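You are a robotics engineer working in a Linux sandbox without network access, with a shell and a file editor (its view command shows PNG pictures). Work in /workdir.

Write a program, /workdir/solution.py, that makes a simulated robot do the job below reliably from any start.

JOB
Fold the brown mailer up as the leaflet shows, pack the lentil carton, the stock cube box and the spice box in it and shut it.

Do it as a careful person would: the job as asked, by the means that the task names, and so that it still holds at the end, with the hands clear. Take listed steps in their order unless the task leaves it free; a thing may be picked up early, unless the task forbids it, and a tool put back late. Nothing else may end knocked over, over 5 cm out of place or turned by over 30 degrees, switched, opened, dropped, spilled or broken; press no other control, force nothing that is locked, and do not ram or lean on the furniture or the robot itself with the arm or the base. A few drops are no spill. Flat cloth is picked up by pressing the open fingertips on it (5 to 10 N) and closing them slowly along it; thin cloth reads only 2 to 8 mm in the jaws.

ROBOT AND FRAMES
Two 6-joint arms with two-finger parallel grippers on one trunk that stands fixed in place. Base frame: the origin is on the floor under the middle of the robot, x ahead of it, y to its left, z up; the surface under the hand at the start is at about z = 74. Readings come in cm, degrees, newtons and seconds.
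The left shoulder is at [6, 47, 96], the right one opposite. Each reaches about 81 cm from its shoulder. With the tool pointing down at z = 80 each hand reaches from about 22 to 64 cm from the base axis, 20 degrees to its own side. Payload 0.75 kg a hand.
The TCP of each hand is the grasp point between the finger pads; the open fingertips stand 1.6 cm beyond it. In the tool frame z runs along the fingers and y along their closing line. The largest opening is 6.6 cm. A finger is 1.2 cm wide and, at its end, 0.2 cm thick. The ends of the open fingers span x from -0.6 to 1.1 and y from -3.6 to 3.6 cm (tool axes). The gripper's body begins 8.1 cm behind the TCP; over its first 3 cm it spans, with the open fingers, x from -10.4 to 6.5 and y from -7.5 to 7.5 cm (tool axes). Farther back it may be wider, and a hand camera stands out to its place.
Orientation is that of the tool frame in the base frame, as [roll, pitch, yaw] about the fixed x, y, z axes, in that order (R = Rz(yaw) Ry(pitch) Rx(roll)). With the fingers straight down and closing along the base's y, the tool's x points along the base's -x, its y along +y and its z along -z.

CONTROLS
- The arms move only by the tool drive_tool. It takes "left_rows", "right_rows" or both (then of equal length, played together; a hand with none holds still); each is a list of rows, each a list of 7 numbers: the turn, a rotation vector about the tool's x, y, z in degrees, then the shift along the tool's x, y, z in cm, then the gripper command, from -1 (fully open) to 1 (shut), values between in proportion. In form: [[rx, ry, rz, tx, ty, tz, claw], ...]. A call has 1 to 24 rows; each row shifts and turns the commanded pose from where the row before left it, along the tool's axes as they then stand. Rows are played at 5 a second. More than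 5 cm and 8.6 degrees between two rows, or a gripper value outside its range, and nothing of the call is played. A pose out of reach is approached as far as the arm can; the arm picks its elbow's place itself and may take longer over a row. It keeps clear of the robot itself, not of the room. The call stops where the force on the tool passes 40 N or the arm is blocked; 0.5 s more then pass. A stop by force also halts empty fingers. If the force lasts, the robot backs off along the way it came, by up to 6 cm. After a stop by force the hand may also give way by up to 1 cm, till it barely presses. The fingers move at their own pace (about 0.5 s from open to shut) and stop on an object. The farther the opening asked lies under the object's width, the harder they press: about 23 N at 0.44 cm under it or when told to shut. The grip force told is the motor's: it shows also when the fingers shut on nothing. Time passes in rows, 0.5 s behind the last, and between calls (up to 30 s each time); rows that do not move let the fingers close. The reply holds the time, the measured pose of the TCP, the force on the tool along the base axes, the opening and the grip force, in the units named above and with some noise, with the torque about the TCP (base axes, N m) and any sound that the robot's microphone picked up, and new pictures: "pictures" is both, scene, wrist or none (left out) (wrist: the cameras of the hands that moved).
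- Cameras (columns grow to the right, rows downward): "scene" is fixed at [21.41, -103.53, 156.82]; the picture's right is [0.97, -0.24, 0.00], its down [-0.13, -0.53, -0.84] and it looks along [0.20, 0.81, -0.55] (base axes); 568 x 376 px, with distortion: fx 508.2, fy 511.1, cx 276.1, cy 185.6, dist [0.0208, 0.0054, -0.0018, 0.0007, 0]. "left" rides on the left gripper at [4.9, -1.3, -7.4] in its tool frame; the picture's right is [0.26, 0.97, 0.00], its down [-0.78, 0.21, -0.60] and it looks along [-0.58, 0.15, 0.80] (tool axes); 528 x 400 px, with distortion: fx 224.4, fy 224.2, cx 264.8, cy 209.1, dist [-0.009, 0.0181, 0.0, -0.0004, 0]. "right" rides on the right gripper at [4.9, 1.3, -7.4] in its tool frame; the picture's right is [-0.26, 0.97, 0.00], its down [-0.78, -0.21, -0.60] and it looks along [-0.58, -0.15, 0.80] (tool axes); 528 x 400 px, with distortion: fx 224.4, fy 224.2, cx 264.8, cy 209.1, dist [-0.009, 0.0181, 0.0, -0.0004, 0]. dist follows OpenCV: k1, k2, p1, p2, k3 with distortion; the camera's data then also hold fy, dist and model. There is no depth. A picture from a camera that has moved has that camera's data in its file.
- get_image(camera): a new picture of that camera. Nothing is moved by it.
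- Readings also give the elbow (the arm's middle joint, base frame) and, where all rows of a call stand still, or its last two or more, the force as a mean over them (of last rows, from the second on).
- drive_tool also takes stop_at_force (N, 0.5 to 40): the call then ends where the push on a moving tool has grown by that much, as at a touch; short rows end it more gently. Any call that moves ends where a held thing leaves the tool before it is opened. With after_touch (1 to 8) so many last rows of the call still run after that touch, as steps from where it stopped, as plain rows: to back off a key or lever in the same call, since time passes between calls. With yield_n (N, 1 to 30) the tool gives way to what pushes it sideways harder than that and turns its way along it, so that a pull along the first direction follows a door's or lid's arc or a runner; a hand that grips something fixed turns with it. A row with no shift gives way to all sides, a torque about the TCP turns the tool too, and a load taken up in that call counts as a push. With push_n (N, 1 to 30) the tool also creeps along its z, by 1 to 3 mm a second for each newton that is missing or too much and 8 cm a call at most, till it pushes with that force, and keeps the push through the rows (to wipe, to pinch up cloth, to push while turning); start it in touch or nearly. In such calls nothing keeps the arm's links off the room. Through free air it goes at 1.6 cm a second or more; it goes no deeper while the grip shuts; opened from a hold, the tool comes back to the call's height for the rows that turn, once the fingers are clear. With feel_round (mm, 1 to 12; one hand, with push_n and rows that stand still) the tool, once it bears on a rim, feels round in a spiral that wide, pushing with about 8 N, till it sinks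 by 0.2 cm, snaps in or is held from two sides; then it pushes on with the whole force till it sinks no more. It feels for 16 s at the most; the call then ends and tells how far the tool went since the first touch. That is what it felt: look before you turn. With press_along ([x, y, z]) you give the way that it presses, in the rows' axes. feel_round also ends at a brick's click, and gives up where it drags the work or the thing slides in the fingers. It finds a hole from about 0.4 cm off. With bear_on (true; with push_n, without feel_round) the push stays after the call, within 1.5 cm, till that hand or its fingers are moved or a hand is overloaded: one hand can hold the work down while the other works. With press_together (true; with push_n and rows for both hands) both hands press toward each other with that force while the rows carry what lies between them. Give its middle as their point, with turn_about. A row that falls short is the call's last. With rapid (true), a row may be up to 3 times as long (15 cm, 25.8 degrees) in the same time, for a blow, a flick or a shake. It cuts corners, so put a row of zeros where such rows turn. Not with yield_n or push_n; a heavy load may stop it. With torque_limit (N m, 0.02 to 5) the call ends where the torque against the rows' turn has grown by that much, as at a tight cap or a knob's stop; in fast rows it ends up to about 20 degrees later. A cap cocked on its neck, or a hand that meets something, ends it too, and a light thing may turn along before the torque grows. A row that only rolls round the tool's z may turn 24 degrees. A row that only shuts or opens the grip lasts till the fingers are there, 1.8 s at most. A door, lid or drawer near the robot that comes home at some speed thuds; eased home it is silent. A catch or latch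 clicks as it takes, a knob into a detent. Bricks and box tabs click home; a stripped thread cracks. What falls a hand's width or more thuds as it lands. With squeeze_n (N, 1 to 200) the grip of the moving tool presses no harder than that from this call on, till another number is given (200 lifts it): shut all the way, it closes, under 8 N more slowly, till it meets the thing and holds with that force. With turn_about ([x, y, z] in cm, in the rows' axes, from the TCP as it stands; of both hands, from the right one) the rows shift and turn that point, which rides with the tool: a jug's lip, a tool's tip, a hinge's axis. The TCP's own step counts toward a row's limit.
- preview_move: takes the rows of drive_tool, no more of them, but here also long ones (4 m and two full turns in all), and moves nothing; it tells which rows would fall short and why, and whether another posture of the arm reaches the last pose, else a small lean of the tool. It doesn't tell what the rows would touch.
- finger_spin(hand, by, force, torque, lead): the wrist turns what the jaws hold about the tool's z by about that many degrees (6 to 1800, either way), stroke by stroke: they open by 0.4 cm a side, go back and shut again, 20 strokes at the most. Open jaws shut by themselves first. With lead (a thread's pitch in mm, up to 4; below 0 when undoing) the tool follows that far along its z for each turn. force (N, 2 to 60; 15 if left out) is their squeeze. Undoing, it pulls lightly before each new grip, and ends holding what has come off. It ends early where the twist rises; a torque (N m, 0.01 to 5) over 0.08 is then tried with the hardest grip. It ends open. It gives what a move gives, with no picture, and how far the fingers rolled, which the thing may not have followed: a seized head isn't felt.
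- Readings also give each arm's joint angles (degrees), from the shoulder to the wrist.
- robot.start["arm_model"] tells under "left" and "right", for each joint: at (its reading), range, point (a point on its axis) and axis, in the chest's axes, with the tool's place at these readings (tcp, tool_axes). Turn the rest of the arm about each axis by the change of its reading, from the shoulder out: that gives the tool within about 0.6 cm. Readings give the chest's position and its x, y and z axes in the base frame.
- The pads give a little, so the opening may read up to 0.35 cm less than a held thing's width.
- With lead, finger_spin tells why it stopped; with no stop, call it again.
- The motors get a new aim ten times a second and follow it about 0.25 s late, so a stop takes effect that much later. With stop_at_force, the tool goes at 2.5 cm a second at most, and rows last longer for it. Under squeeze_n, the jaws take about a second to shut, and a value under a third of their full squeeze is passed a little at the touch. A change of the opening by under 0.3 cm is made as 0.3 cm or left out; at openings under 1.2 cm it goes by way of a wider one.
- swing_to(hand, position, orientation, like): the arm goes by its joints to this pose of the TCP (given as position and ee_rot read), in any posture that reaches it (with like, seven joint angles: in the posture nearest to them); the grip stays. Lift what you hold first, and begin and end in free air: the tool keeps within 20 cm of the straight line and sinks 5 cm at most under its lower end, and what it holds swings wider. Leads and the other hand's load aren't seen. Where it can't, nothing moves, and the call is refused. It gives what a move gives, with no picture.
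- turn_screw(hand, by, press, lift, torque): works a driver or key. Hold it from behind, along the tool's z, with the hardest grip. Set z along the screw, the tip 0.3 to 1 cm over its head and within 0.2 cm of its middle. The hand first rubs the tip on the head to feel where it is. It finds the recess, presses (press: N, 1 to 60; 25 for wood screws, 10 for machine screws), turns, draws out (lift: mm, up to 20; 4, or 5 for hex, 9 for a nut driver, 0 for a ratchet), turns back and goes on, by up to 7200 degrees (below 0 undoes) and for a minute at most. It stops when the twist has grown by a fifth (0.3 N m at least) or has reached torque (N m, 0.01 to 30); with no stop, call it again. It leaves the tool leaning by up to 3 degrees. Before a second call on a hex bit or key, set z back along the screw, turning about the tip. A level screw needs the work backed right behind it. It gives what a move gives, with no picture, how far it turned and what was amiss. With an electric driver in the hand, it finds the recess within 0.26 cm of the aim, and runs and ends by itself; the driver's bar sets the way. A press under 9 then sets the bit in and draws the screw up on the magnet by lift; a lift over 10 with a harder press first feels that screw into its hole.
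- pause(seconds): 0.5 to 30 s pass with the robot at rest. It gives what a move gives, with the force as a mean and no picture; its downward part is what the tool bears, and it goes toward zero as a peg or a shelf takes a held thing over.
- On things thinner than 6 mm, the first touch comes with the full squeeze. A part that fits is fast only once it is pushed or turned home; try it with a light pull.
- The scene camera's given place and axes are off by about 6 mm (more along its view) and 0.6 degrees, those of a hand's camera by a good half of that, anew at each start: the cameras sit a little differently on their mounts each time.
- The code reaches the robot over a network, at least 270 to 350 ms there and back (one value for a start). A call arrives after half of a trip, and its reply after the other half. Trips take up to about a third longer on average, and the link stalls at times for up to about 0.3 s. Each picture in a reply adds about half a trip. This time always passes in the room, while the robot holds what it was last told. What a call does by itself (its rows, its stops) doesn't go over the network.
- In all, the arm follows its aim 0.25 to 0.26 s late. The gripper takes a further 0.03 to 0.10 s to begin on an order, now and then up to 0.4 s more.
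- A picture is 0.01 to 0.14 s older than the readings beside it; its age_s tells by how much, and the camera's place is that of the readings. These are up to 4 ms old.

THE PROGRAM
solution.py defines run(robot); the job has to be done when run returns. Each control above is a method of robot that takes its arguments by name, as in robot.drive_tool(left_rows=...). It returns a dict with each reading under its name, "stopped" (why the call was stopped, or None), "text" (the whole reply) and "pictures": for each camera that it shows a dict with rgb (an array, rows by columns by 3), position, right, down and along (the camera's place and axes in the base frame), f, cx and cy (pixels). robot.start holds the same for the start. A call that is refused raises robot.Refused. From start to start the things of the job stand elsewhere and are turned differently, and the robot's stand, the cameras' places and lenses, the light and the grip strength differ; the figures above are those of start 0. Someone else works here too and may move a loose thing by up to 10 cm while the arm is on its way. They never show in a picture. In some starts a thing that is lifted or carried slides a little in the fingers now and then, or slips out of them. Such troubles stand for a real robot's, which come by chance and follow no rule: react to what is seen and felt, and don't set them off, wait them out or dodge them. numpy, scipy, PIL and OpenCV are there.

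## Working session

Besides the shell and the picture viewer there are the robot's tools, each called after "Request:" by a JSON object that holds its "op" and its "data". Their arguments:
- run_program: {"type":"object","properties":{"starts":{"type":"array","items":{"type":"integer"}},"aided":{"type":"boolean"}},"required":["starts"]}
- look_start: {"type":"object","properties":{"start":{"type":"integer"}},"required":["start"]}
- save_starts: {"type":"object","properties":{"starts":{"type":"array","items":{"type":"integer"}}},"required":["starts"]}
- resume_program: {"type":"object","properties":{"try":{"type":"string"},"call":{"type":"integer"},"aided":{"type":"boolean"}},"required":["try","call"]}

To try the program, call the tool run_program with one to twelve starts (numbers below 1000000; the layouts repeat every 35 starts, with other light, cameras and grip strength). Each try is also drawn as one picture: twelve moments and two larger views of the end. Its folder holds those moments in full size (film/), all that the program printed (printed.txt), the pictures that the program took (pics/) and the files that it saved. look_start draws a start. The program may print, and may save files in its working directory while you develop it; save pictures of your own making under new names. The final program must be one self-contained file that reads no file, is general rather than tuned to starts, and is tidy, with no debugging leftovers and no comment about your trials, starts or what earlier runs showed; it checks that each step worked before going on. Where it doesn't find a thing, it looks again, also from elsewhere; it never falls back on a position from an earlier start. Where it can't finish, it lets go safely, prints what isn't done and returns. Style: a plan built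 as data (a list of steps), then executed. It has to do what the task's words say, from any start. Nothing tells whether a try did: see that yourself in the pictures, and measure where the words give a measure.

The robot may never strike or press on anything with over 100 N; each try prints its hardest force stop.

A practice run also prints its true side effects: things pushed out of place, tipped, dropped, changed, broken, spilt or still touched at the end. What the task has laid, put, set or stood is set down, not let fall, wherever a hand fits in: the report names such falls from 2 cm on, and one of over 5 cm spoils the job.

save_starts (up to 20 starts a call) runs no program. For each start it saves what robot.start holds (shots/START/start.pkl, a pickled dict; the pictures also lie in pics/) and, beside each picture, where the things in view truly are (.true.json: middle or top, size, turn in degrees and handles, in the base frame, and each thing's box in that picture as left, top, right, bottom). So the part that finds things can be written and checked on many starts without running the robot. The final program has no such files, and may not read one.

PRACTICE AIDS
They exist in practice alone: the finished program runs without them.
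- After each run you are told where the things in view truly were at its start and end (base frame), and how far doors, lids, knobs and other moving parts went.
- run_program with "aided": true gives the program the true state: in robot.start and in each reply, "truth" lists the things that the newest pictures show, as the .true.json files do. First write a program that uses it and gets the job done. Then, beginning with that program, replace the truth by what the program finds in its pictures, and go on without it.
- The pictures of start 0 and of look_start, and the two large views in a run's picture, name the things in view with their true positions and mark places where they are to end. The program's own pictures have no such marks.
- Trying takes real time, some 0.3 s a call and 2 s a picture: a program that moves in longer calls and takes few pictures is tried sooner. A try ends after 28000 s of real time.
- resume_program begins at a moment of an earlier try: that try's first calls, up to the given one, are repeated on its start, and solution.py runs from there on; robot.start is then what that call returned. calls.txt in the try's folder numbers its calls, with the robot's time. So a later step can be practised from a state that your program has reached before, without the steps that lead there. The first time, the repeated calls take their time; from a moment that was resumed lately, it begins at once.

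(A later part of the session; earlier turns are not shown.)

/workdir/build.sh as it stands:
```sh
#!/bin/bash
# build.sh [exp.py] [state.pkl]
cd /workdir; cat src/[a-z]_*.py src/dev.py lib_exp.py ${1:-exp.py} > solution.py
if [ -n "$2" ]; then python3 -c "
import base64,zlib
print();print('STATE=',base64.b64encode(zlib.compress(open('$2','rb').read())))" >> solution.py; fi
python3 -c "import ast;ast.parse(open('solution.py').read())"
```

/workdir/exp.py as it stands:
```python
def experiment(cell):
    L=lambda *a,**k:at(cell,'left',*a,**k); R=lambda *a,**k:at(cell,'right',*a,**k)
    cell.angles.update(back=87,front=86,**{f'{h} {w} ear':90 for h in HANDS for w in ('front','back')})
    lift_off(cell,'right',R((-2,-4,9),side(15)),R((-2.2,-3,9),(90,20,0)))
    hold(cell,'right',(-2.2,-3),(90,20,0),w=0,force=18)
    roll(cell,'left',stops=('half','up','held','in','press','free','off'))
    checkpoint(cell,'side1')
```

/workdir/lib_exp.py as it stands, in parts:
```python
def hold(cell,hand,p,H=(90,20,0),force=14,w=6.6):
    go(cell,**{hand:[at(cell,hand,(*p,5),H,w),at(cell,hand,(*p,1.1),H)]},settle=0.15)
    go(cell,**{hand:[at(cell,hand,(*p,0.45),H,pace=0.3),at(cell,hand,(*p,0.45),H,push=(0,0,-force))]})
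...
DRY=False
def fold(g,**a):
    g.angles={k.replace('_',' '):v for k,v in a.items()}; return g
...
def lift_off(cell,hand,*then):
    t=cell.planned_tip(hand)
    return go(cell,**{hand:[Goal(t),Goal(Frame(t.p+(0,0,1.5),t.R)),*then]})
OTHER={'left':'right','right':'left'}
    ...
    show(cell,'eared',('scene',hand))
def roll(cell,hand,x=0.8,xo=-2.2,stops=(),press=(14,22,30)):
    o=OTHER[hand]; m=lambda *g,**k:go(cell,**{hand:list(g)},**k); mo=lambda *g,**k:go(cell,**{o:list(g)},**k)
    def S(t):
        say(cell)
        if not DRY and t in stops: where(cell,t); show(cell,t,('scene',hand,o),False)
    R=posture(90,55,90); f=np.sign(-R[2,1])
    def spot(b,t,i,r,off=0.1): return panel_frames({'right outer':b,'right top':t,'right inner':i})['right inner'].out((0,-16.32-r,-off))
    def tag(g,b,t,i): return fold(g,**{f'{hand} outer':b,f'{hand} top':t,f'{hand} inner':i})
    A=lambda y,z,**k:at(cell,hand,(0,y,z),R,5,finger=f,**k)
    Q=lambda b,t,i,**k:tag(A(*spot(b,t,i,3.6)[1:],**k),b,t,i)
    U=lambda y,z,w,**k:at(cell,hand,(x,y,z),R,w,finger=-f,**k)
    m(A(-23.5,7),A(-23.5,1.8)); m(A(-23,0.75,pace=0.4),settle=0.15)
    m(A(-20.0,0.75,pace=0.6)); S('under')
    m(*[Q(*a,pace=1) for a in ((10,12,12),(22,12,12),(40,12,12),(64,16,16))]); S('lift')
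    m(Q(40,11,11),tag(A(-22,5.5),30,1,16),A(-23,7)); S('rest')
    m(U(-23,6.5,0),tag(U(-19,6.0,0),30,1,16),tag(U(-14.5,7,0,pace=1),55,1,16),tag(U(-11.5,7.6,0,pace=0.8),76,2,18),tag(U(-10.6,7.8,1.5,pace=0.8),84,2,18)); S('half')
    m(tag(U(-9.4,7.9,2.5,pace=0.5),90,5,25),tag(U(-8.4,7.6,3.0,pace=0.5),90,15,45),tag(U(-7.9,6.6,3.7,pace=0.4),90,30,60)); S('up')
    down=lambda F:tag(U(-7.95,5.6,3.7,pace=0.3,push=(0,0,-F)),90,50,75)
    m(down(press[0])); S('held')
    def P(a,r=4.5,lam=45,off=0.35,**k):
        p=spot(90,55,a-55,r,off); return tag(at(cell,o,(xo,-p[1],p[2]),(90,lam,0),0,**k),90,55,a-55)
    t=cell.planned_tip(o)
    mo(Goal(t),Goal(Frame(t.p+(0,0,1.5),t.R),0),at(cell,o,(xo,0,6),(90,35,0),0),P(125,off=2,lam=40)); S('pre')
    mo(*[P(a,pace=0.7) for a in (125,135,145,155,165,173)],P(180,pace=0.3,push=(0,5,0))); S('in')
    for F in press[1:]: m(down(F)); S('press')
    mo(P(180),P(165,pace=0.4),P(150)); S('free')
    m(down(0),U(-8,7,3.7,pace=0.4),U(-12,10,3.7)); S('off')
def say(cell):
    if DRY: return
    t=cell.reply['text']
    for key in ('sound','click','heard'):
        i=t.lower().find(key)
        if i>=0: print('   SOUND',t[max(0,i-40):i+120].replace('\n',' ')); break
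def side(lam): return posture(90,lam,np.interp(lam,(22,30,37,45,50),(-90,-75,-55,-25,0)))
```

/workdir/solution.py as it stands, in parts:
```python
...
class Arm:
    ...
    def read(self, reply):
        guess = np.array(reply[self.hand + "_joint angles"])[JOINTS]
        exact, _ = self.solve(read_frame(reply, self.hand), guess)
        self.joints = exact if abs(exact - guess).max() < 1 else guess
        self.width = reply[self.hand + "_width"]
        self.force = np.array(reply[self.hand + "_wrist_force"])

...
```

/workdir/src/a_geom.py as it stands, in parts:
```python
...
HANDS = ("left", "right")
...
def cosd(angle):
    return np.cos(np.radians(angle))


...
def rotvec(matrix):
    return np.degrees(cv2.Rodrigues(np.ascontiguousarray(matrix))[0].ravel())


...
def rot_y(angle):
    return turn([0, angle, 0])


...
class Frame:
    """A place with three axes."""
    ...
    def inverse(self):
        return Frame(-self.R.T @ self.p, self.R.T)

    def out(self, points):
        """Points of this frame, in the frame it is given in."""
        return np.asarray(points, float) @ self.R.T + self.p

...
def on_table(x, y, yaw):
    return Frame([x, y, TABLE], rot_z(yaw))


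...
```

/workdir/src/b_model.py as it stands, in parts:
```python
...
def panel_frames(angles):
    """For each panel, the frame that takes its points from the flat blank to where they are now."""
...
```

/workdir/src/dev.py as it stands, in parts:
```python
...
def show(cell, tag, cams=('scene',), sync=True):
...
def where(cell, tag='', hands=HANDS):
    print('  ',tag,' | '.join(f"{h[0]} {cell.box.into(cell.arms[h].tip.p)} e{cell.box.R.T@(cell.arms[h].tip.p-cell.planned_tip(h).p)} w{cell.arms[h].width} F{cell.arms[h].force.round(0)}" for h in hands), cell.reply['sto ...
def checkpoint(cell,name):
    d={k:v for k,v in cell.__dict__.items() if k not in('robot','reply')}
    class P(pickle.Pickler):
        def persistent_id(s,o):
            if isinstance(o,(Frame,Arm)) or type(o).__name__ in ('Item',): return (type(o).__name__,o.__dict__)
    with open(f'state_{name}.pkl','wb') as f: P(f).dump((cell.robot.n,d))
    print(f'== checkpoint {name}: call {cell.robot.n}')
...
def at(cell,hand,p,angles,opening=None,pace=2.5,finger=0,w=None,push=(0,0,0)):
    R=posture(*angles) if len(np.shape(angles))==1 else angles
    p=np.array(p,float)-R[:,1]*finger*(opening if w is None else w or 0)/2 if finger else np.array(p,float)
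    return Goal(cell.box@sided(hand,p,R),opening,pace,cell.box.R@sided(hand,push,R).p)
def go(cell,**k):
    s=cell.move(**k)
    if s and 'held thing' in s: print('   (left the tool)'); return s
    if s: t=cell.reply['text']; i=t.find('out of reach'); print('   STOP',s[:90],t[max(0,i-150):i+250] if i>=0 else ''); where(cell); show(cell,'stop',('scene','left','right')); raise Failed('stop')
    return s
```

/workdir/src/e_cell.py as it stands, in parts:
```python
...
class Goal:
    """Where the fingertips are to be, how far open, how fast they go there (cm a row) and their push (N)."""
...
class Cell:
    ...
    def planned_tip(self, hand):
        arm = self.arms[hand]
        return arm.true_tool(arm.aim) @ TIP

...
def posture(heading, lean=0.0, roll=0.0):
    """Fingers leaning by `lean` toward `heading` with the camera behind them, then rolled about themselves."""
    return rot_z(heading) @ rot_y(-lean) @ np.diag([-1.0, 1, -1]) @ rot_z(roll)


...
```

```bash
cd /workdir && sed -i 's/x=0.8,xo=-2.2/x=1.5,xo=-2.0/; s/def P(a,r=4.5,lam=45/def P(a,r=4.5,lam=42/' lib_exp.py && ./build.sh exp.py runs/044_start14/state_upright.pkl && python3 dry.py q | tail -6 | cut -c1-250
```

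```text
  dry r 14 j [ 53  63  51  43  42 -67] tip [-2.   8.8  1.9] l.shank-left inner:0.9@1 r.rail-lid:0.6@6 r.cam-front:0.4@7 hands:0.3@7
  dry l 3 j [ 23  39 108  91  49 -48] tip [1.5 9.  4.1] l.shank-left inner:0.9@1 r.shank-left inner:0.8@1 r.rail-lid:0.7@1 r.cam-front:0.4@1 hands:0.3@1
  dry l 3 j [ 23  39 108  91  49 -48] tip [1.5 9.  4.1] l.shank-left inner:0.9@1 r.shank-left inner:0.8@1 r.rail-lid:0.7@1 r.cam-front:0.4@1 hands:0.3@1
  dry r 6 j [ 51  58  60  46  40 -73] tip [-2.   6.6  2.7] l.shank-left inner:0.9@3 r.rail-lid:0.7@1 r.cam-front:0.4@1 hands:0.3@1
  dry l 16 j [ 18  31 113  84  53 -44] tip [ 1.5 13.1  8.5] l.shank-left inner:0.9@1 r.shank-left inner:0.8@1 r.rail-lid:0.7@1 r.cam-front:0.5@1
dry ok
```

Request:
{"op": "resume_program", "data": {"try": "runs/044_start14", "call": 281, "aided": true}}

```text
start 14: the program ran to its end; ended at 596 s after 45 calls; force stops 0; side effects: soup box left inner is still touched; picture: runs/045_start14/film.png
truly, at the start (base frame, cm): brown mailer middle [30.8, -5.0, 74.1], turned -89.0 degrees; lentil carton middle [47.6, 31.2, 74.9], turned -108.0 degrees; brown mailer inside top [31.2, -5.0, 74.3], turned -89.0 degrees; stock cube box middle [53.2, 22.5, 74.9], turned -101.0 degrees; spice box middle [52.0, -25.6, 74.9], turned -78.0 degrees; brown mailer left inner wall middle [30.5, 14.2, 74.1], turned to 0.0 degrees (shut 90.0, open 0.0); brown mailer left wall top middle [30.5, 11.0, 74.1], turned to 0.0 degrees (shut 90.0, open 0.0); brown mailer back wall middle [39.6, -4.8, 74.1], turned to -0.0 degrees (shut 90.0, open 0.0); brown mailer right outer wall middle [31.1, -17.7, 74.1], turned to -0.0 degrees (shut 90.0, open 0.0); brown mailer left outer wall middle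 [30.6, 7.8, 74.1], turned to -0.0 degrees (shut 90.0, open 0.0); brown mailer right back ear middle [39.7, -16.9, 74.1], turned to 0.0 degrees (shut 90.0, open 0.0); brown mailer left back ear middle [39.3, 7.3, 74.1], turned to 0.0 degrees (shut 90.0, open 0.0); brown mailer right wall top middle [31.1, -21.0, 74.1], turned to 0.0 degrees (shut 90.0, open 0.0); brown mailer front wall middle [22.1, -5.1, 74.1], turned to 0.0 degrees (shut 90.0, open 0.0); brown mailer right front ear middle [22.4, -17.2, 74.1], turned to -0.0 degrees (shut 90.0, open 0.0); brown mailer left front ear middle [21.9, 7.0, 74.1], turned to -0.0 degrees (shut 90.0, open 0.0)
truly, at the end (base frame, cm): brown mailer middle [41.1, 4.6, 74.1], turned -93.0 degrees; lentil carton middle [47.6, 31.2, 74.9], turned -108.0 degrees; brown mailer inside top [41.5, 4.6, 74.3], turned -93.0 degrees; stock cube box middle [57.3, 21.6, 74.9], turned -92.0 degrees; spice box middle [52.0, -25.6, 74.9], turned -78.0 degrees; brown mailer left inner wall middle [41.5, 11.9, 78.4], turned to 47.5 degrees (shut 90.0, open 0.0); brown mailer left wall top middle [41.6, 14.5, 80.0], turned to 82.2 degrees (shut 90.0, open 0.0); brown mailer left outer wall middle [41.7, 14.6, 77.1], turned to 86.2 degrees (shut 90.0, open 0.0); brown mailer front wall middle [35.0, 5.0, 77.0], turned to 86.1 degrees (shut 90.0, open 0.0); brown mailer left lid wing middle [48.7, 15.1, 85.8], turned to -1.4 degrees (shut 90.0, open 0.0); brown mailer back wall middle [47.3, 4.3, 77.1], turned to 85.0 degrees (shut 90.0, open 0.0); brown mailer lid middle [48.0, 4.3, 85.7], turned to -0.3 degrees (shut 90.0, open 0.0); brown mailer right front ear middle [37.1, -4.7, 77.1], turned to 89.4 degrees (shut 90.0, open 0.0); brown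 mailer right back ear middle [44.1, -5.0, 77.1], turned to 91.7 degrees (shut 90.0, open 0.0); brown mailer right outer wall middle [40.4, -8.1, 74.2], turned to 0.5 degrees (shut 90.0, open 0.0); brown mailer tuck flap middle [48.8, 4.2, 93.9], turned to -0.0 degrees (shut 90.0, open 0.0)
truly, parts that move: brown mailer left inner wall turns from 90 (shut) to 0 (open) degrees: 0 at the start, 0 to 62.7 on the way, 47.5 at the end; brown mailer left wall top turns from 90 (shut) to 0 (open) degrees: 0 at the start, 0 to 98.3 on the way, 82.2 at the end; brown mailer back wall turns from 90 (shut) to 0 (open) degrees: -0 at the start, -0 to 92.3 on the way, 85 at the end; brown mailer right outer wall turns from 90 (shut) to 0 (open) degrees: -0 at the start, -0.3 to 0.5 on the way, 0.5 at the end; brown mailer left outer wall turns from 90 (shut) to 0 (open) degrees: -0 at the start, -0 to 90.5 on the way, 86.2 at the end; brown mailer right back ear turns from 90 (shut) to 0 (open) degrees: 0 at the start, 0 to 92 on the way, 91.7 at the end; brown mailer left back ear turns from 90 (shut) to 0 (open) degrees: 0 at the start, 0 to 92.1 on the way, 92.1 at the end; brown mailer right wall top turns from 90 (shut) to 0 (open) degrees: 0 at the start, 0 to 0.5 on the way, 0.5 at the end
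   half l [ 1.8 11.1  7.2] e[0.3 0.1 0. ] w1.5 F[-6.  5.  3.] | r [-2.  -2.9  0.5] e[0.2 0.1 0.1] w0.0 F[ 0.  0. 17.] 
[half] [41.0, 3.8, 74.1] 1.8 F=86 B=87 lid=1 Lfe=92 Lbe=92 Lo=82 Lt=3 Li=18 Lw=2 Rfe=90 Rbe=92
   up l [1.7 8.9 5.5] e[ 0.2 -0.   0.4] w3.74 F[-5.  4.  7.] | r [-2.  -2.9  0.5] e[0.2 0.1 0.1] w0.0 F[ 0.  0. 16.] 
[up] [41.0, 3.8, 74.1] 1.8 F=86 B=87 lid=1 Lfe=92 Lo=90 Lt=42 Li=34 Lw=2 Rfe=90 Rbe=92
   held l [1.7 9.1 3.6] e[ 0.3  0.1 -0.5] w3.81 F[-4.  0. 10.] | r [-2.  -2.9  0.5] e[0.2 0.1 0.1] w0.0 F[-0. -0. 16.] 
[held] [41.0, 3.8, 74.1] 1.8 F=86 B=87 lid=1 Lfe=89 Lo=88 Lt=98 Li=31 Lw=1 Rfe=90 Rbe=92
   in l [2.2 9.8 3.1] e[ 0.7  0.8 -1. ] w3.78 F[0. 4. 6.] | r [-1.7  8.6  2.1] e[ 0.3 -0.1  0.2] w0.0 F[ -7. -14.   5.] 
[in] [40.5, 4.9, 74.9] -3.3 t4 F=86 B=87 Lo=89 Lt=98 Li=63 Lw=1 Rfe=90 Rbe=92
   press l [2.2 9.9 2.5] e[ 0.7  0.9 -1.6] w3.78 F[ 1. -0.  6.] | r [-2.1  9.1  2.2] e[-0.1  0.3  0.4] w0.0 F[-4. -8.  4.] 
[press] [40.2, 5.2, 76.0] -4.7 t11 F=86 B=87 Lo=89 Lt=98 Li=63 Lw=1 Rfe=90 Rbe=92
   press l [2.  9.9 2.1] e[ 0.5  0.9 -2. ] w3.81 F[-0. -0. 12.] | r [-2.2  9.2  2.2] e[-0.2  0.4  0.4] w0.0 F[-3. -8.  5.] 
[press] [40.2, 5.3, 76.1] -4.7 t11 F=86 B=87 Lo=89 Lt=98 Li=63 Lw=1 Rfe=90 Rbe=92
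   (left the tool)
   free l [1.9 9.9 1.8] e[0. 0. 0.] w3.81 F[ 1. -1.  1.] | r [-1.9  6.6  3.5] e[0. 0. 0.] w0.0 F[1. 2. 0.] stopped in row 6 (left hand): the held thing left the tool; the commanded pose is now the measured one
[free] [40.7, 5.2, 76.5] -1.1 t14 F=86 B=87 Lo=89 Lt=98 Li=54 Lw=1 Rfe=90 Rbe=92
   off l [ 1.9 12.9  9.2] e[ 0.4 -0.1  0.7] w3.62 F[ 7. -2. -5.] | r [-1.7  6.5  3.5] e[ 0.2 -0.1 -0. ] w0.0 F[1. 0. 1.] 
[off] [41.1, 4.6, 74.1] -2.9 F=86 B=85 Lo=86 Lt=82 Li=48 Lw=-1 Rfe=89 Rbe=92
== checkpoint side1: call 326
```

```bash
cd /workdir && python3 - <<'E'
s=open('lib_exp.py').read()
i=s.index('def roll('); j=s.index('def say')
s=s[:i]+'''def roll(cell,hand,x=-1.0,stops=(),press=8):
    o=OTHER[hand]; m=lambda *g,**k:go(cell,**{hand:list(g)},**k)
    def S(t):
        say(cell)
        if not DRY and t in stops: where(cell,t,(hand,)); show(cell,t,('scene',hand),False)
    R=posture(90,55,90); f=np.sign(-R[2,1])
    def spot(b,t,i,r,off=0.1): return panel_frames({'right outer':b,'right top':t,'right inner':i})['right inner'].out((0,-16.32-r,-off))
    def tag(g,b,t,i): return fold(g,**{f'{hand} outer':b,f'{hand} top':t,f'{hand} inner':i})
    A=lambda y,z,**k:at(cell,hand,(0,y,z),R,5,finger=f,**k)
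    Q=lambda b,t,i,**k:tag(A(*spot(b,t,i,3.6)[1:],**k),b,t,i)
    U=lambda y,z,w,lam=55,**k:at(cell,hand,(x,y,z),rot_y(-np.interp(lam,(10,55),(22,0)))@posture(90,lam,90),w,finger=-f,**k)
    m(A(-23.5,7),A(-23.5,1.8)); m(A(-23,0.75,pace=0.4),settle=0.15)
    m(A(-20.0,0.75,pace=0.6)); S('under')
    m(*[Q(*a,pace=1) for a in ((10,12,12),(22,12,12),(40,12,12),(64,16,16))]); S('lift')
    m(Q(40,11,11),tag(A(-22,5.5),30,1,16),A(-23,7)); S('rest')
    m(U(-23,6.5,0),tag(U(-19,6.0,0),30,1,16),tag(U(-14.5,7,0,pace=1),55,1,16),tag(U(-11.5,7.6,0,pace=0.8),76,2,18),tag(U(-10.6,7.8,1.5,pace=0.8),84,2,18)); S('half')
    m(tag(U(-9.4,7.9,2.5,pace=0.5),90,5,25),tag(U(-8.4,7.6,3.0,pace=0.5),90,15,45),tag(U(-7.9,6.6,3.7,pace=0.4),90,30,60),tag(U(-7.9,5.6,3.7,pace=0.3,push=(0,0,-press)),90,90,30)); S('held')
    def V(y,z,lam,a,**k): return tag(U(y,z,(y+10.0)/cosd(lam),lam,**k),90,80,a-80)
    m(V(-7.9,5.6,55,120),*[V(y,z,lam,a,pace=1) for y,z,lam,a in ((-7.5,5.2,48,122),(-7.2,4.8,40,125),(-7,4.5,30,128),(-6.8,4.2,20,131),(-6.7,4,10,133),(-6.6,3.8,0,135))]); S('over')
    m(*[V(y,z,0,a,pace=1) for y,z,a in zip(np.linspace(-6.6,-8.9,9)[1:],np.linspace(3.8,3.3,9)[1:],np.linspace(135,178,9)[1:])]); S('near')
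    m(V(-8.9,2.5,0,180,pace=0.2)); S('down')
    t=cell.planned_tip(hand); m(Goal(t,0),squeeze_n=200); S('shut')
    m(Goal(t,2)); S('o2'); m(Goal(t,4)); S('o4')
'''+s[j:]
open('lib_exp.py','w').write(s)
E
cat > exp.py <<'E'
def experiment(cell):
    cell.angles.update(back=87,front=86,**{f'{h} {w} ear':90 for h in HANDS for w in ('front','back')})
    roll(cell,'left',stops=('held','over','near','down','shut','o2','o4'))
    checkpoint(cell,'side1')
E
./build.sh exp.py runs/044_start14/state_upright.pkl && python3 dry.py v | tail -8| cut -c1-250
```

```text
  dry l 12 j [ 25  37 113  96  49 -53] tip [-1.   9.   4.1] 
  dry l 18 j [ 52  33  98 -26  41  75] tip [-1.   8.3  3.8] l.stalk-left wing:0.0@5 l.shank-left outer:1.0@7 hands:-0.2@7
  dry l 8 j [ 51  33 101 -27  39  76] tip [-1.   9.4  3.3] l.shank-left outer:0.9@3 hands:-0.1@1 l.shank-left inner:0.9@8
  dry l 5 j [ 51  34 101 -28  38  76] tip [-1.   9.5  2.5] l.shank-left outer:0.9@1 hands:0.8@1
  dry l 1 j [ 51  34 101 -28  38  76] tip [-1.   9.5  2.5] l.shank-left inner:0.7@1 hands:0.8@1
  dry l 1 j [ 51  34 101 -28  38  76] tip [-1.   9.5  2.5] hands:0.8@1
  dry l 1 j [ 51  34 101 -28  38  76] tip [-1.   9.5  2.5] hands:0.8@1
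dry ok
```

```bash
cd /workdir && sed -i 's/def roll(cell,hand,x=-1.0/def roll(cell,hand,x=-3.3/; s/np.interp(lam,(10,55),(22,0))/np.interp(lam,(28,48),(13,0))/' lib_exp.py && ./build.sh exp.py runs/044_start14/state_upright.pkl && python3 dry.py v | tail -8| cut -c1-250
```

```text
  dry l 12 j [ 26  35 118 100  48 -57] tip [-3.3  9.   4.1] 
  dry l 17 j [ 51  33  97 -12  46  63] tip [-3.3  8.3  3.8] l.stalk-left wing:0.3@3 l.shank-left outer:0.9@7 hands:0.0@7
  dry l 8 j [ 50  32  99 -13  44  63] tip [-3.3  9.4  3.3] l.shank-left outer:0.9@6 hands:0.1@1 l.shank-left inner:0.9@8
  dry l 5 j [ 50  33  99 -13  43  63] tip [-3.3  9.5  2.5] l.shank-left outer:0.9@1 hands:0.8@1
  dry l 1 j [ 50  33  99 -13  43  63] tip [-3.3  9.5  2.5] l.shank-left front ear:0.7@1 hands:0.8@1
  dry l 1 j [ 50  33  99 -13  43  63] tip [-3.3  9.5  2.5] hands:0.8@1
  dry l 1 j [ 50  33  99 -13  43  63] tip [-3.3  9.5  2.5] hands:0.8@1
dry ok
```

Request:
{"op": "resume_program", "data": {"try": "runs/044_start14", "call": 281, "aided": true}}

```text
start 14: the program ran to its end; ended at 571 s after 27 calls; force stops 0; side effects: soup box is still touched; soup box left inner is still touched; picture: runs/046_start14/film.png
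truly, at the start (base frame, cm): brown mailer middle [30.8, -5.0, 74.1], turned -89.0 degrees; lentil carton middle [47.6, 31.2, 74.9], turned -108.0 degrees; brown mailer inside top [31.2, -5.0, 74.3], turned -89.0 degrees; stock cube box middle [53.2, 22.5, 74.9], turned -101.0 degrees; spice box middle [52.0, -25.6, 74.9], turned -78.0 degrees; brown mailer left inner wall middle [30.5, 14.2, 74.1], turned to 0.0 degrees (shut 90.0, open 0.0); brown mailer left wall top middle [30.5, 11.0, 74.1], turned to 0.0 degrees (shut 90.0, open 0.0); brown mailer back wall middle [39.6, -4.8, 74.1], turned to -0.0 degrees (shut 90.0, open 0.0); brown mailer right outer wall middle [31.1, -17.7, 74.1], turned to -0.0 degrees (shut 90.0, open 0.0); brown mailer left outer wall middle [30.6, 7.8, 74.1], turned to -0.0 degrees (shut 90.0, open 0.0); brown mailer right back ear middle [39.7, -16.9, 74.1], turned to 0.0 degrees (shut 90.0, open 0.0); brown mailer left back ear middle [39.3, 7.3, 74.1], turned to 0.0 degrees (shut 90.0, open 0.0); brown mailer right wall top middle [31.1, -21.0, 74.1], turned to 0.0 degrees (shut 90.0, open 0.0); brown mailer front wall middle [22.1, -5.1, 74.1], turned to 0.0 degrees (shut 90.0, open 0.0); brown mailer right front ear middle [22.4, -17.2, 74.1], turned to -0.0 degrees (shut 90.0, open 0.0); brown mailer left front ear middle [21.9, 7.0, 74.1], turned to -0.0 degrees (shut 90.0, open 0.0)
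truly, at the end (base frame, cm): brown mailer middle [41.0, 3.8, 74.1], turned -88.0 degrees; lentil carton middle [47.6, 31.2, 74.9], turned -108.0 degrees; brown mailer inside top [41.4, 3.8, 74.3], turned -88.0 degrees; stock cube box middle [57.3, 21.6, 74.9], turned -92.0 degrees; spice box middle [52.0, -25.6, 74.9], turned -78.0 degrees; brown mailer left front ear middle [37.2, 13.2, 77.1], turned to 89.4 degrees (shut 90.0, open 0.0); brown mailer left outer wall middle [40.7, 13.7, 77.1], turned to 88.7 degrees (shut 90.0, open 0.0); brown mailer left inner wall middle [40.8, 11.8, 77.4], turned to 59.4 degrees (shut 90.0, open 0.0); brown mailer left wall top middle [40.7, 13.4, 79.9], turned to 94.9 degrees (shut 90.0, open 0.0); brown mailer right front ear middle [37.8, -5.8, 77.1], turned to 89.7 degrees (shut 90.0, open 0.0); brown mailer front wall middle [34.9, 3.6, 77.0], turned to 86.2 degrees (shut 90.0, open 0.0); brown mailer right back ear middle [44.7, -5.5, 77.0], turned to 92.0 degrees (shut 90.0, open 0.0); brown mailer right outer wall middle [41.3, -8.9, 74.2], turned to 0.4 degrees (shut 90.0, open 0.0); brown mailer back wall middle [47.0, 4.0, 77.1], turned to 87.2 degrees (shut 90.0, open 0.0); brown mailer right wall top middle [41.4, -12.2, 74.2], turned to 0.5 degrees (shut 90.0, open 0.0); brown mailer left lid wing middle [47.0, 14.8, 85.8], turned to 1.4 degrees (shut 90.0, open 0.0)
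truly, parts that move: brown mailer left inner wall turns from 90 (shut) to 0 (open) degrees: 0 at the start, 0 to 70.4 on the way, 59.4 at the end; brown mailer left wall top turns from 90 (shut) to 0 (open) degrees: 0 at the start, 0 to 98.6 on the way, 94.9 at the end; brown mailer back wall turns from 90 (shut) to 0 (open) degrees: -0 at the start, -0 to 87.3 on the way, 87.2 at the end; brown mailer right outer wall turns from 90 (shut) to 0 (open) degrees: -0 at the start, -0 to 0.4 on the way, 0.4 at the end; brown mailer left outer wall turns from 90 (shut) to 0 (open) degrees: -0 at the start, -0 to 90.4 on the way, 88.7 at the end; brown mailer right back ear turns from 90 (shut) to 0 (open) degrees: 0 at the start, 0 to 92 on the way, 92 at the end; brown mailer left back ear turns from 90 (shut) to 0 (open) degrees: 0 at the start, 0 to 92.1 on the way, 89.4 at the end; brown mailer right wall top turns from 90 (shut) to 0 (open) degrees: 0 at the start, 0 to 0.5 on the way, 0.5 at the end
   held l [-3.1  9.1  3.9] e[ 0.2  0.1 -0.2] w3.74 F[-2.  2.  8.] 
[held] [41.0, 3.8, 74.1] 1.8 F=86 B=87 Lfe=91 Lbe=92 Lo=88 Lt=92 Li=32 Rfe=90 Rbe=92
   over l [-3.2  8.2  4. ] e[ 0.1 -0.1  0.2] w3.33 F[-4.  5.  3.] 
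[over] [41.0, 3.8, 74.1] 1.8 F=86 B=87 Lfe=90 Lbe=92 Lo=90 Lt=98 Li=33 Rfe=90 Rbe=92
   near l [-3.1  9.1  3.8] e[ 0.2 -0.3  0.5] w1.6 F[ 4. -6.  3.] 
[near] [41.0, 3.8, 74.1] 1.8 F=86 B=87 Lfe=89 Lbe=89 Lo=89 Lt=97 Li=64 Rfe=90 Rbe=92
   down l [-3.   9.   3.9] e[ 0.3 -0.4  1.4] w1.6 F[-8.  7. 29.] 
[down] [41.0, 3.8, 74.1] 1.8 F=86 B=87 Lfe=90 Lbe=90 Lo=90 Lt=91 Li=70 Rfe=90 Rbe=92
   shut l [-3.   9.   3.9] e[ 0.3 -0.4  1.4] w1.57 F[-8.  7. 28.] 
[shut] [41.0, 3.7, 74.1] 1.8 F=86 B=87 Lfe=90 Lbe=90 Lo=90 Lt=91 Li=70 Rfe=90 Rbe=92
   o2 l [-3.2  9.   2.8] e[ 0.1 -0.5  0.3] w2.05 F[ 0. -1.  6.] 
[o2] [41.0, 3.8, 74.1] 1.8 F=86 B=87 Lfe=89 Lbe=89 Lo=89 Lt=96 Li=64 Rfe=90 Rbe=92
   o4 l [-3.2  9.2  2.5] e[ 0.1 -0.2  0. ] w3.97 F[-1. -2.  2.] 
[o4] [41.0, 3.8, 74.1] 1.8 F=86 B=87 Lfe=89 Lbe=89 Lo=89 Lt=95 Li=59 Rfe=90 Rbe=92
== checkpoint side1: call 308
```

```bash
cd /workdir && python3 - <<'E'
s=open('lib_exp.py').read()
i=s.index("    m(V(-7.9,5.6,55,120)"); j=s.index("    t=cell.planned_tip(hand); m(Goal(t,0),squeeze_n=200); S('shut')")
s=s[:i]+'''    m(V(-7.9,5.6,55,120),*[V(y,z,lam,a,pace=1) for y,z,lam,a in ((-7.5,5.2,48,122),(-7.0,4.8,40,123),(-6.5,4.4,30,125),(-6.0,3.9,20,127),(-5.7,3.3,10,130),(-5.6,2.7,0,134))]); S('over')
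    m(*[V(y,z,0,a,pace=1) for y,z,a in ((-5.8,2.1,140),(-6.1,1.5,146),(-6.5,1.1,153),(-6.9,1.0,157),(-7.3,1.0,161),(-7.7,1.2,165),(-8.1,1.4,169),(-8.5,1.6,173),(-8.9,1.7,178))]); S('near')
'''+s[j:]
open('lib_exp.py','w').write(s)
E
sed -i "s/stops=('held','over','near','down','shut','o2','o4')/stops=('over','near','shut','o2','o4')/" exp.py
./build.sh exp.py runs/044_start14/state_upright.pkl && python3 dry.py v | tail -6| cut -c1-250
```

```text
  dry l 17 j [ 51  35  96 -13  45  64] tip [-3.3  7.8  2.7] l.stalk-left wing:0.2@3 l.shank-left outer:0.9@7 hands:-0.8@7
  dry l 9 j [ 50  34  99 -13  42  64] tip [-3.3  9.5  1.7] l.shank-left outer:0.9@6 hands:-0.7@1 l.shank-left inner:0.9@9
  dry l 1 j [ 50  34  99 -13  42  64] tip [-3.3  9.5  1.7] l.shank-left outer:0.6@1 hands:0.8@1
  dry l 1 j [ 50  34  99 -13  42  64] tip [-3.3  9.5  1.7] hands:0.8@1
  dry l 1 j [ 50  34  99 -13  42  64] tip [-3.3  9.5  1.7] hands:0.8@1
dry ok
```

Request:
{"op": "resume_program", "data": {"try": "runs/044_start14", "call": 281, "aided": true}}

```text
start 14: the program ran to its end; ended at 568 s after 22 calls; force stops 0; side effects: soup box is still touched; picture: runs/047_start14/film.png
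truly, at the start (base frame, cm): brown mailer middle [30.8, -5.0, 74.1], turned -89.0 degrees; lentil carton middle [47.6, 31.2, 74.9], turned -108.0 degrees; brown mailer inside top [31.2, -5.0, 74.3], turned -89.0 degrees; stock cube box middle [53.2, 22.5, 74.9], turned -101.0 degrees; spice box middle [52.0, -25.6, 74.9], turned -78.0 degrees; brown mailer left inner wall middle [30.5, 14.2, 74.1], turned to 0.0 degrees (shut 90.0, open 0.0); brown mailer left wall top middle [30.5, 11.0, 74.1], turned to 0.0 degrees (shut 90.0, open 0.0); brown mailer back wall middle [39.6, -4.8, 74.1], turned to -0.0 degrees (shut 90.0, open 0.0); brown mailer right outer wall middle [31.1, -17.7, 74.1], turned to -0.0 degrees (shut 90.0, open 0.0); brown mailer left outer wall middle [30.6, 7.8, 74.1], turned to -0.0 degrees (shut 90.0, open 0.0); brown mailer right back ear middle [39.7, -16.9, 74.1], turned to 0.0 degrees (shut 90.0, open 0.0); brown mailer left back ear middle [39.3, 7.3, 74.1], turned to 0.0 degrees (shut 90.0, open 0.0); brown mailer right wall top middle [31.1, -21.0, 74.1], turned to 0.0 degrees (shut 90.0, open 0.0); brown mailer front wall middle [22.1, -5.1, 74.1], turned to 0.0 degrees (shut 90.0, open 0.0); brown mailer right front ear middle [22.4, -17.2, 74.1], turned to -0.0 degrees (shut 90.0, open 0.0); brown mailer left front ear middle [21.9, 7.0, 74.1], turned to -0.0 degrees (shut 90.0, open 0.0)
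truly, at the end (base frame, cm): brown mailer middle [41.0, 3.7, 74.1], turned -88.0 degrees; lentil carton middle [47.6, 31.2, 74.9], turned -108.0 degrees; brown mailer inside top [41.4, 3.8, 74.3], turned -88.0 degrees; stock cube box middle [57.3, 21.6, 74.9], turned -92.0 degrees; spice box middle [52.0, -25.6, 74.9], turned -78.0 degrees; brown mailer left front ear middle [37.2, 13.1, 77.1], turned to 89.5 degrees (shut 90.0, open 0.0); brown mailer left inner wall middle [40.7, 12.9, 77.2], turned to 101.6 degrees (shut 90.0, open 0.0); brown mailer left outer wall middle [40.7, 13.6, 77.1], turned to 89.6 degrees (shut 90.0, open 0.0); brown mailer left wall top middle [40.7, 13.3, 80.0], turned to 77.5 degrees (shut 90.0, open 0.0); brown mailer right front ear middle [37.8, -5.9, 77.1], turned to 89.7 degrees (shut 90.0, open 0.0); brown mailer front wall middle [34.9, 3.6, 77.0], turned to 86.1 degrees (shut 90.0, open 0.0); brown mailer right back ear middle [44.8, -5.5, 77.1], turned to 91.9 degrees (shut 90.0, open 0.0); brown mailer right outer wall middle [41.4, -9.0, 74.2], turned to 0.4 degrees (shut 90.0, open 0.0); brown mailer back wall middle [47.1, 3.9, 77.1], turned to 86.3 degrees (shut 90.0, open 0.0); brown mailer right wall top middle [41.5, -12.2, 74.2], turned to 0.5 degrees (shut 90.0, open 0.0); brown mailer left lid wing middle [47.2, 14.8, 85.8], turned to 1.4 degrees (shut 90.0, open 0.0)
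truly, parts that move: brown mailer left inner wall turns from 90 (shut) to 0 (open) degrees: 0 at the start, 0 to 110.4 on the way, 101.6 at the end; brown mailer left wall top turns from 90 (shut) to 0 (open) degrees: 0 at the start, 0 to 98.6 on the way, 77.5 at the end; brown mailer back wall turns from 90 (shut) to 0 (open) degrees: -0 at the start, -0 to 87.3 on the way, 86.3 at the end; brown mailer right outer wall turns from 90 (shut) to 0 (open) degrees: -0 at the start, -0 to 0.4 on the way, 0.4 at the end; brown mailer left outer wall turns from 90 (shut) to 0 (open) degrees: -0 at the start, -0 to 90.3 on the way, 89.6 at the end; brown mailer right back ear turns from 90 (shut) to 0 (open) degrees: 0 at the start, 0 to 92 on the way, 91.9 at the end; brown mailer left back ear turns from 90 (shut) to 0 (open) degrees: 0 at the start, 0 to 92.1 on the way, 89.5 at the end; brown mailer right wall top turns from 90 (shut) to 0 (open) degrees: 0 at the start, 0 to 0.5 on the way, 0.5 at the end
   over l [-3.2  7.7  2.8] e[ 0.1 -0.1  0.1] w4.38 F[-5.  6.  3.] 
[over] [41.0, 3.8, 74.1] 1.8 F=86 B=87 Lfe=90 Lbe=92 Lo=90 Lt=98 Li=35 Rfe=90 Rbe=92
   near l [-2.8  9.3  1.9] e[ 0.5 -0.2  0.2] w1.22 F[ 7. -8. -5.] 
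[near] [41.0, 3.7, 74.1] 1.8 F=86 B=86 Lfe=90 Lbe=90 Lo=90 Lt=70 Li=109 Rfe=90 Rbe=92
   shut l [-3.   9.4  1.7] e[ 0.3 -0.   0. ] w0.83 F[ 4. -3. -0.] 
[shut] [41.0, 3.7, 74.1] 1.8 F=86 B=86 Lfe=90 Lbe=90 Lo=90 Lt=72 Li=109 Rfe=90 Rbe=92
   o2 l [-3.   9.4  1.7] e[ 0.3 -0.   0. ] w2.02 F[ 3. -3. -3.] 
[o2] [41.0, 3.7, 74.1] 1.8 F=86 B=86 Lfe=90 Lbe=90 Lo=90 Lt=77 Li=102 Rfe=90 Rbe=92
   o4 l [-3.1  9.4  1.8] e[ 0.2 -0.   0.1] w4.03 F[ 3. -4. -3.] 
[o4] [41.0, 3.7, 74.1] 1.8 F=86 B=86 Lfe=90 Lbe=90 Lo=90 Lt=78 Li=102 Rfe=90 Rbe=92
== checkpoint side1: call 303
```

```bash
cd /workdir && python3 - <<'E'
s=open('lib_exp.py').read()
s=s.replace("    m(Goal(t,2)); S('o2'); m(Goal(t,4)); S('o4')\n","    m(Goal(t,3)); S('o3')\n")
s+='''
def seat(cell,hand,x=-2.0,F=18):
    m=lambda *g,**k:go(cell,**{hand:list(g)},**k); t=cell.planned_tip(hand)
    P=lambda y,z,**k:at(cell,hand,(x,y,z),(90,35,0),0,**k)
    m(Goal(Frame(t.p+(0,0,6.5),t.R)),at(cell,hand,(-3.5,-16,9),(90,35,90)),P(-14,9),P(-8.3,7.2),P(-8.3,5.7,pace=0.3),P(-8.3,5.7,push=(0,0,-F))); say(cell)
    if not DRY: where(cell,'seat'); show(cell,'seat',('scene',hand),False)
    m(P(-8.3,5.7),P(-8.3,7.2,pace=0.4),P(-13,10)); say(cell); show(cell,'seated',('scene',hand))
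'''
open('lib_exp.py','w').write(s)
E
cat > exp.py <<'E'
def experiment(cell):
    L=lambda *a,**k:at(cell,'left',*a,**k); R=lambda *a,**k:at(cell,'right',*a,**k)
    cell.angles.update({'left top':90,'left inner':90})
    lift_off(cell,'right',R((-2.3,-4.5,8),side(18)),R((-2,-19,12),(90,30,0)))
    t=cell.planned_tip('left'); go(cell,left=[Goal(t,0)]); rel=cell.box.inverse()@t; cell.box=on_table(41.5,9,0)
    go(cell,left=[Goal(cell.box@rel,0,1)],settle=0.1); go(cell,left=[Goal(cell.box@rel,3)]); print(cell.box.p, (cell.gauge.inverse()@cell.box).p,rotvec((cell.gauge.inverse()@cell.box).R)); show(cell,'moved')
    seat(cell,'left')
    go(cell,left=[L((-2.3,-12,11),(90,18,-40)),L((-2.3,-5,10),side(18))])
    hold(cell,'left',(-2.3,-5),side(18),w=0,force=16)
    go(cell,right=[R((0,-23,12),(90,50,90))])
    checkpoint(cell,'before2')
    roll(cell,'right',stops=('over','near','shut','o3'))
    seat(cell,'right')
    lift_off(cell,'left',L((-2.3,-5,10),side(18)),L((-2,-19,12),(90,30,0))); show(cell,'done',('scene','left','right'))
    checkpoint(cell,'side2')
E
./build.sh exp.py runs/047_start14/state_side1.pkl && python3 dry.py q | cut -c1-200
```

```text
  dry r 23 j [ 31  21 104  38  49 -86] tip [ -2. -19.  12.] hands:0.8@2
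  dry l 1 j [ 50  34  99 -13  42  64] tip [-3.3  9.5  1.7] l.shank-left front ear:0.7@1
  dry l 6 j [ 45  29 110 -14  35  59] tip [-3.3  9.5  1.7] l.shank-left front ear:0.7@1
  dry l 36 j [  27   26  114   60   39 -109] tip [-2.   8.3  5.7] l.rail-left wing:1.0@5
  dry l 13 j [  20   17  118   53   46 -107] tip [-2. 13. 10.] l.rail-left wing:1.0@1
  dry l 9 j [  38   35  104   29   35 -163] tip [-2.3  5.   0.4] l.shank-left front ear:0.7@2
  dry r 14 j [ 24  25 109  72  51 -29] tip [ -0. -23.  12.] l.shank-left front ear:0.7@0
  dry r 5 j [ 24  39 109  89  52 -51] tip [ -0.  -22.1   3.8] l.shank-left front ear:0.7@0
  dry r 3 j [ 24  41 108  91  51 -52] tip [ -0.  -21.6   2.8] l.shank-left front ear:0.7@0
  dry r 6 j [ 28  42 105  92  49 -49] tip [ -0.  -18.6   2.8] l.shank-left front ear:0.7@0 r.shank-right inner:0.7@1
  dry r 15 j [ 37  35  95  80  45 -24] tip [ -0.  -10.9  11.7] l.shank-left front ear:0.7@1
  dry r 6 j [ 24  31 109  83  52 -41] tip [ -0.  -21.6   9. ] l.shank-left front ear:0.7@1
  dry r 14 j [ 39  38 102  93  42 -38] tip [ -3.3 -11.    7.2] l.shank-left front ear:0.7@0
  dry r 12 j [ 41  44  97  97  41 -41] tip [-3.3 -9.   4.1] l.shank-left front ear:0.7@1
  dry r 17 j [ 59  54  58 -12  66  64] tip [-3.3 -7.8  2.7] l.shank-left front ear:0.7@1 r.stalk-right wing:0.2@3 r.shank-right outer:0.9@7 hands:-0.3@7
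  dry r 9 j [ 58  52  64 -12  61  64] tip [-3.3 -9.5  1.7] l.shank-left front ear:0.7@1 r.shank-right outer:0.9@8 hands:-0.2@1 r.shank-right inner:0.9@9
  dry r 1 j [ 58  52  64 -12  61  64] tip [-3.3 -9.5  1.7] l.shank-left front ear:0.7@1 r.shank-right outer:0.6@1
  dry r 1 j [ 58  52  64 -12  61  64] tip [-3.3 -9.5  1.7] l.shank-left front ear:0.7@1
  dry r 36 j [ 46  41  83  43  39 -75] tip [-2.  -8.3  5.7] l.shank-left front ear:0.7@0 r.rail-right wing:1.0@5
  dry r 13 j [ 42  32  92  43  42 -78] tip [ -2. -13.  10.] l.shank-left front ear:0.7@0 r.rail-right wing:1.0@1
  dry l 24 j [  13   11  119   42   51 -103] tip [-2. 19. 12.] l.shank-left front ear:0.7@1
dry ok
```

```bash
cd /workdir && python3 - <<'E'
s=open('lib_exp.py').read()
i=s.index('def seat(')
s=s[:i]+'''def seat(cell,x=-2.0,F=18):
    m=lambda *g,**k:go(cell,**{h:[f(h) for f in g] for h in HANDS},**k)
    P=lambda y,z,**k:(lambda h:at(cell,h,(x,y,z),(90,35,0),0,**k))
    m(lambda h:Goal(Frame(cell.planned_tip(h).p+(0,0,6.5),cell.planned_tip(h).R)),lambda h:at(cell,h,(-3.5,-16,9),(90,35,90)),P(-14,9),P(-8.5,7.2),P(-8.5,5.7,pace=0.3),P(-8.5,5.7,push=(0,0,-F))); say(cell)
    if not DRY: where(cell,'seat'); show(cell,'seat',('scene',*HANDS),False)
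    m(P(-8.5,5.7),P(-8.5,7.2,pace=0.4),P(-13,10)); say(cell); show(cell,'seated',('scene',*HANDS))
'''
open('lib_exp.py','w').write(s)
E
cat > exp.py <<'E'
def experiment(cell):
    L=lambda *a,**k:at(cell,'left',*a,**k); R=lambda *a,**k:at(cell,'right',*a,**k)
    cell.angles.update({'left top':90,'left inner':90})
    lift_off(cell,'right',R((-2.3,-4.5,8),side(18)),R((-2,-19,12),(90,30,0)))
    t=cell.planned_tip('left'); go(cell,left=[Goal(t,0)]); rel=cell.box.inverse()@t; cell.box=on_table(41.5,9,0)
    go(cell,left=[Goal(cell.box@rel,0,1)],settle=0.1);  go(cell,left=[Goal(cell.box@rel,0,push=(0,0,-8))])
    if not DRY: print((cell.gauge.inverse()@cell.box).p,rotvec((cell.gauge.inverse()@cell.box).R)); show(cell,'moved')
    go(cell,right=[R((0,-23,12),(90,50,90))])
    checkpoint(cell,'before2')
    roll(cell,'right',stops=('held','over','near','shut','o3'))
    go(cell,left=[Goal(cell.planned_tip('left'),0),Goal(cell.planned_tip('left'),3)]); show(cell,'free')
    checkpoint(cell,'side2')
    seat(cell)
    checkpoint(cell,'seated')
E
./build.sh exp.py runs/047_start14/state_side1.pkl && python3 dry.py q | sed 's/l.shank-left front ear:0.7@.//' | cut -c1-200 | tail -12
```

```text
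  dry r 15 j [ 37  35  95  80  45 -24] tip [ -0.  -10.9  11.7] 
  dry r 6 j [ 24  31 109  83  52 -41] tip [ -0.  -21.6   9. ] 
  dry r 14 j [ 39  38 102  93  42 -38] tip [ -3.3 -11.    7.2] 
  dry r 12 j [ 41  44  97  97  41 -41] tip [-3.3 -9.   4.1] 
  dry r 17 j [ 59  54  58 -12  66  64] tip [-3.3 -7.8  2.7]  r.stalk-right wing:0.2@3 r.shank-right outer:0.9@7 hands:0.8@7
  dry r 9 j [ 58  52  64 -12  61  64] tip [-3.3 -9.5  1.7]  r.shank-right outer:0.9@8 hands:0.9@1 r.shank-right inner:0.9@9
  dry r 1 j [ 58  52  64 -12  61  64] tip [-3.3 -9.5  1.7]  r.shank-right outer:0.6@1
  dry r 1 j [ 58  52  64 -12  61  64] tip [-3.3 -9.5  1.7] 
  dry l 4 j [ 45  29 110 -14  35  59] tip [-3.3  9.5  1.7] 
  dry l 36 j [  27   26  114   60   39 -109] tip [-2.   8.5  5.7] l.rail-left wing:1.0@5 r.rail-right wing:1.0@5
  dry l 13 j [  20   17  118   53   46 -107] tip [-2. 13. 10.] l.rail-left wing:1.0@1 r.rail-right wing:1.0@1
dry ok
```

Request:
{"op": "resume_program", "data": {"try": "runs/047_start14", "call": 303, "aided": true}}

```text
start 14: the program ran to its end; ended at 637 s after 43 calls; force stops 0; side effects: none; picture: runs/048_start14/film.png
truly, at the start (base frame, cm): brown mailer middle [30.8, -5.0, 74.1], turned -89.0 degrees; lentil carton middle [47.6, 31.2, 74.9], turned -108.0 degrees; brown mailer inside top [31.2, -5.0, 74.3], turned -89.0 degrees; stock cube box middle [53.2, 22.5, 74.9], turned -101.0 degrees; spice box middle [52.0, -25.6, 74.9], turned -78.0 degrees; brown mailer left inner wall middle [30.5, 14.2, 74.1], turned to 0.0 degrees (shut 90.0, open 0.0); brown mailer left wall top middle [30.5, 11.0, 74.1], turned to 0.0 degrees (shut 90.0, open 0.0); brown mailer back wall middle [39.6, -4.8, 74.1], turned to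 -0.0 degrees (shut 90.0, open 0.0); brown mailer right outer wall middle [31.1, -17.7, 74.1], turned to -0.0 degrees (shut 90.0, open 0.0); brown mailer left outer wall middle [30.6, 7.8, 74.1], turned to -0.0 degrees (shut 90.0, open 0.0); brown mailer right back ear middle [39.7, -16.9, 74.1], turned to 0.0 degrees (shut 90.0, open 0.0); brown mailer left back ear middle [39.3, 7.3, 74.1], turned to 0.0 degrees (shut 90.0, open 0.0); brown mailer right wall top middle [31.1, -21.0, 74.1], turned to 0.0 degrees (shut 90.0, open 0.0); brown mailer front wall middle [22.1, -5.1, 74.1], turned to 0.0 degrees (shut 90.0, open 0.0); brown mailer right front ear middle [22.4, -17.2, 74.1], turned to -0.0 degrees (shut 90.0, open 0.0); brown mailer left front ear middle [21.9, 7.0, 74.1], turned to -0.0 degrees (shut 90.0, open 0.0)
truly, at the end (base frame, cm): brown mailer middle [37.1, 9.3, 74.1], turned -97.0 degrees; brown mailer inside top [37.5, 9.2, 74.3], turned -97.0 degrees; stock cube box middle [57.3, 21.6, 74.9], turned -92.0 degrees; spice box middle [52.0, -25.6, 74.9], turned -78.0 degrees; brown mailer right lid wing middle [41.9, -2.3, 85.8], turned to -1.5 degrees (shut 90.0, open 0.0); brown mailer left wall top middle [38.3, 18.7, 80.0], turned to 80.6 degrees (shut 90.0, open 0.0); brown mailer left lid wing middle [44.7, 19.2, 85.8], turned to 0.9 degrees (shut 90.0, open 0.0); brown mailer right wall top middle [35.3, -4.1, 79.0], turned to 52.5 degrees (shut 90.0, open 0.0); brown mailer right inner wall middle [35.7, -1.3, 80.0], turned to 62.2 degrees (shut 90.0, open 0.0); brown mailer left outer wall middle [38.4, 19.0, 77.1], turned to 89.6 degrees (shut 90.0, open 0.0); brown mailer left inner wall middle [38.3, 18.3, 77.2], turned to 98.6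 degrees (shut 90.0, open 0.0); brown mailer left front ear middle [35.0, 19.1, 77.0], turned to 89.5 degrees (shut 90.0, open 0.0); brown mailer right back ear middle [39.2, -0.7, 77.0], turned to 88.4 degrees (shut 90.0, open 0.0); brown mailer right outer wall middle [35.6, -2.3, 76.4], turned to 50.5 degrees (shut 90.0, open 0.0); brown mailer right front ear middle [32.5, 0.2, 77.0], turned to 88.3 degrees (shut 90.0, open 0.0); brown mailer lid middle [43.3, 8.5, 85.7], turned to 0.2 degrees (shut 90.0, open 0.0)
truly, parts that move: brown mailer left inner wall turns from 90 (shut) to 0 (open) degrees: 0 at the start, 0 to 110.4 on the way, 98.6 at the end; brown mailer left wall top turns from 90 (shut) to 0 (open) degrees: 0 at the start, 0 to 98.6 on the way, 80.6 at the end; brown mailer back wall turns from 90 (shut) to 0 (open) degrees: -0 at the start, -0 to 88.1 on the way, 88.1 at the end; brown mailer right outer wall turns from 90 (shut) to 0 (open) degrees: -0 at the start, -0 to 90 on the way, 50.5 at the end; brown mailer left outer wall turns from 90 (shut) to 0 (open) degrees: -0 at the start, -0 to 90.3 on the way, 89.6 at the end; brown mailer right back ear turns from 90 (shut) to 0 (open) degrees: 0 at the start, 0 to 92 on the way, 88.4 at the end; brown mailer left back ear turns from 90 (shut) to 0 (open) degrees: 0 at the start, 0 to 92.1 on the way, 89.5 at the end; brown mailer right wall top turns from 90 (shut) to 0 (open) degrees: 0 at the start, 0 to 98 on the way, 52.5 at the end
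[40.7  8.8 74. ] [ 0.   0.  -0.1]
[moved] [40.6, 8.5, 74.2] 0.0 F=86 B=86 Lfe=90 Lbe=90 Lo=90 Lt=79 Li=101 Lw=1 Ri=14
== checkpoint before2: call 314
   SOUND .0001], [-0.0002, -0.0001, 1.0]] heard: click, click
   held r [-2.7 -9.1  4. ] e[ 0.6 -0.2 -0.1] w3.78 F[-1. -3.  7.] 
[held] [40.8, 8.7, 74.1] 0.7 F=87 Lfe=90 Lbe=90 Lo=90 Lt=80 Li=100 Lw=1 Rfe=90 Rbe=92 Ro=88 Rt=93 Ri=32
   over r [-3.3 -7.7  3. ] e[0.  0.1 0.3] w4.42 F[-5. -8.  4.] 
[over] [40.8, 8.7, 74.1] 0.7 F=88 B=87 Lfe=90 Lbe=90 Lo=90 Lt=80 Li=100 Lw=1 Rfe=90 Ro=88 Rt=98 Ri=35
   near r [-3.4 -9.2  1.8] e[-0.1  0.2  0.1] w1.12 F[ 8. 13. -4.] 
[near] [40.6, 8.7, 74.2] 0.0 F=88 B=88 Lfe=90 Lo=90 Lt=80 Li=100 Lw=1 Rfe=90 Ro=90 Rt=70 Ri=108
   shut r [-3.4 -9.3  1.7] e[-0.1  0.1  0. ] w0.83 F[ 4. 10. -0.] 
[shut] [40.7, 8.7, 74.2] 0.0 F=86 Lfe=90 Lo=90 Lt=80 Li=100 Lw=1 Rfe=90 Ro=90 Rt=70 Ri=110
   o3 r [-3.4 -9.3  1.7] e[-0.1  0.1  0. ] w3.04 F[1. 2. 0.] 
[o3] [40.7, 8.7, 74.2] 0.0 F=87 Lfe=90 Lo=90 Lt=80 Li=100 Lw=1 Rfe=89 Ro=89 Rt=70 Ri=96
[free] [40.5, 7.9, 74.1] 1.1 F=87 B=87 Lfe=90 Lo=90 Lt=81 Li=99 Lw=1 Rfe=89 Ro=88 Rt=71 Ri=86
== checkpoint side2: call 337
   seat l [-0.4  8.7  7. ] e[1.6 0.2 1.3] w0.0 F[-2.  3. 27.] | r [-1.  -8.6  6.9] e[ 1.  -0.1  1.2] w0.0 F[ 1. -1. 26.] 
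[seat] [36.9, 9.5, 74.4] -7.6 t3 F=88 B=88 Lfe=90 Lo=90 Lt=81 Li=99 Lw=-2 Rfe=88 Rbe=88 Ro=50 Rt=52 Ri=62 Rw=-4
[seated] [37.1, 9.3, 74.1] -7.3 Lfe=90 Lo=90 Lt=81 Li=99 Rfe=88 Rbe=88 Ro=50 Rt=52 Ri=62 Rw=-2
== checkpoint seated: call 346
```

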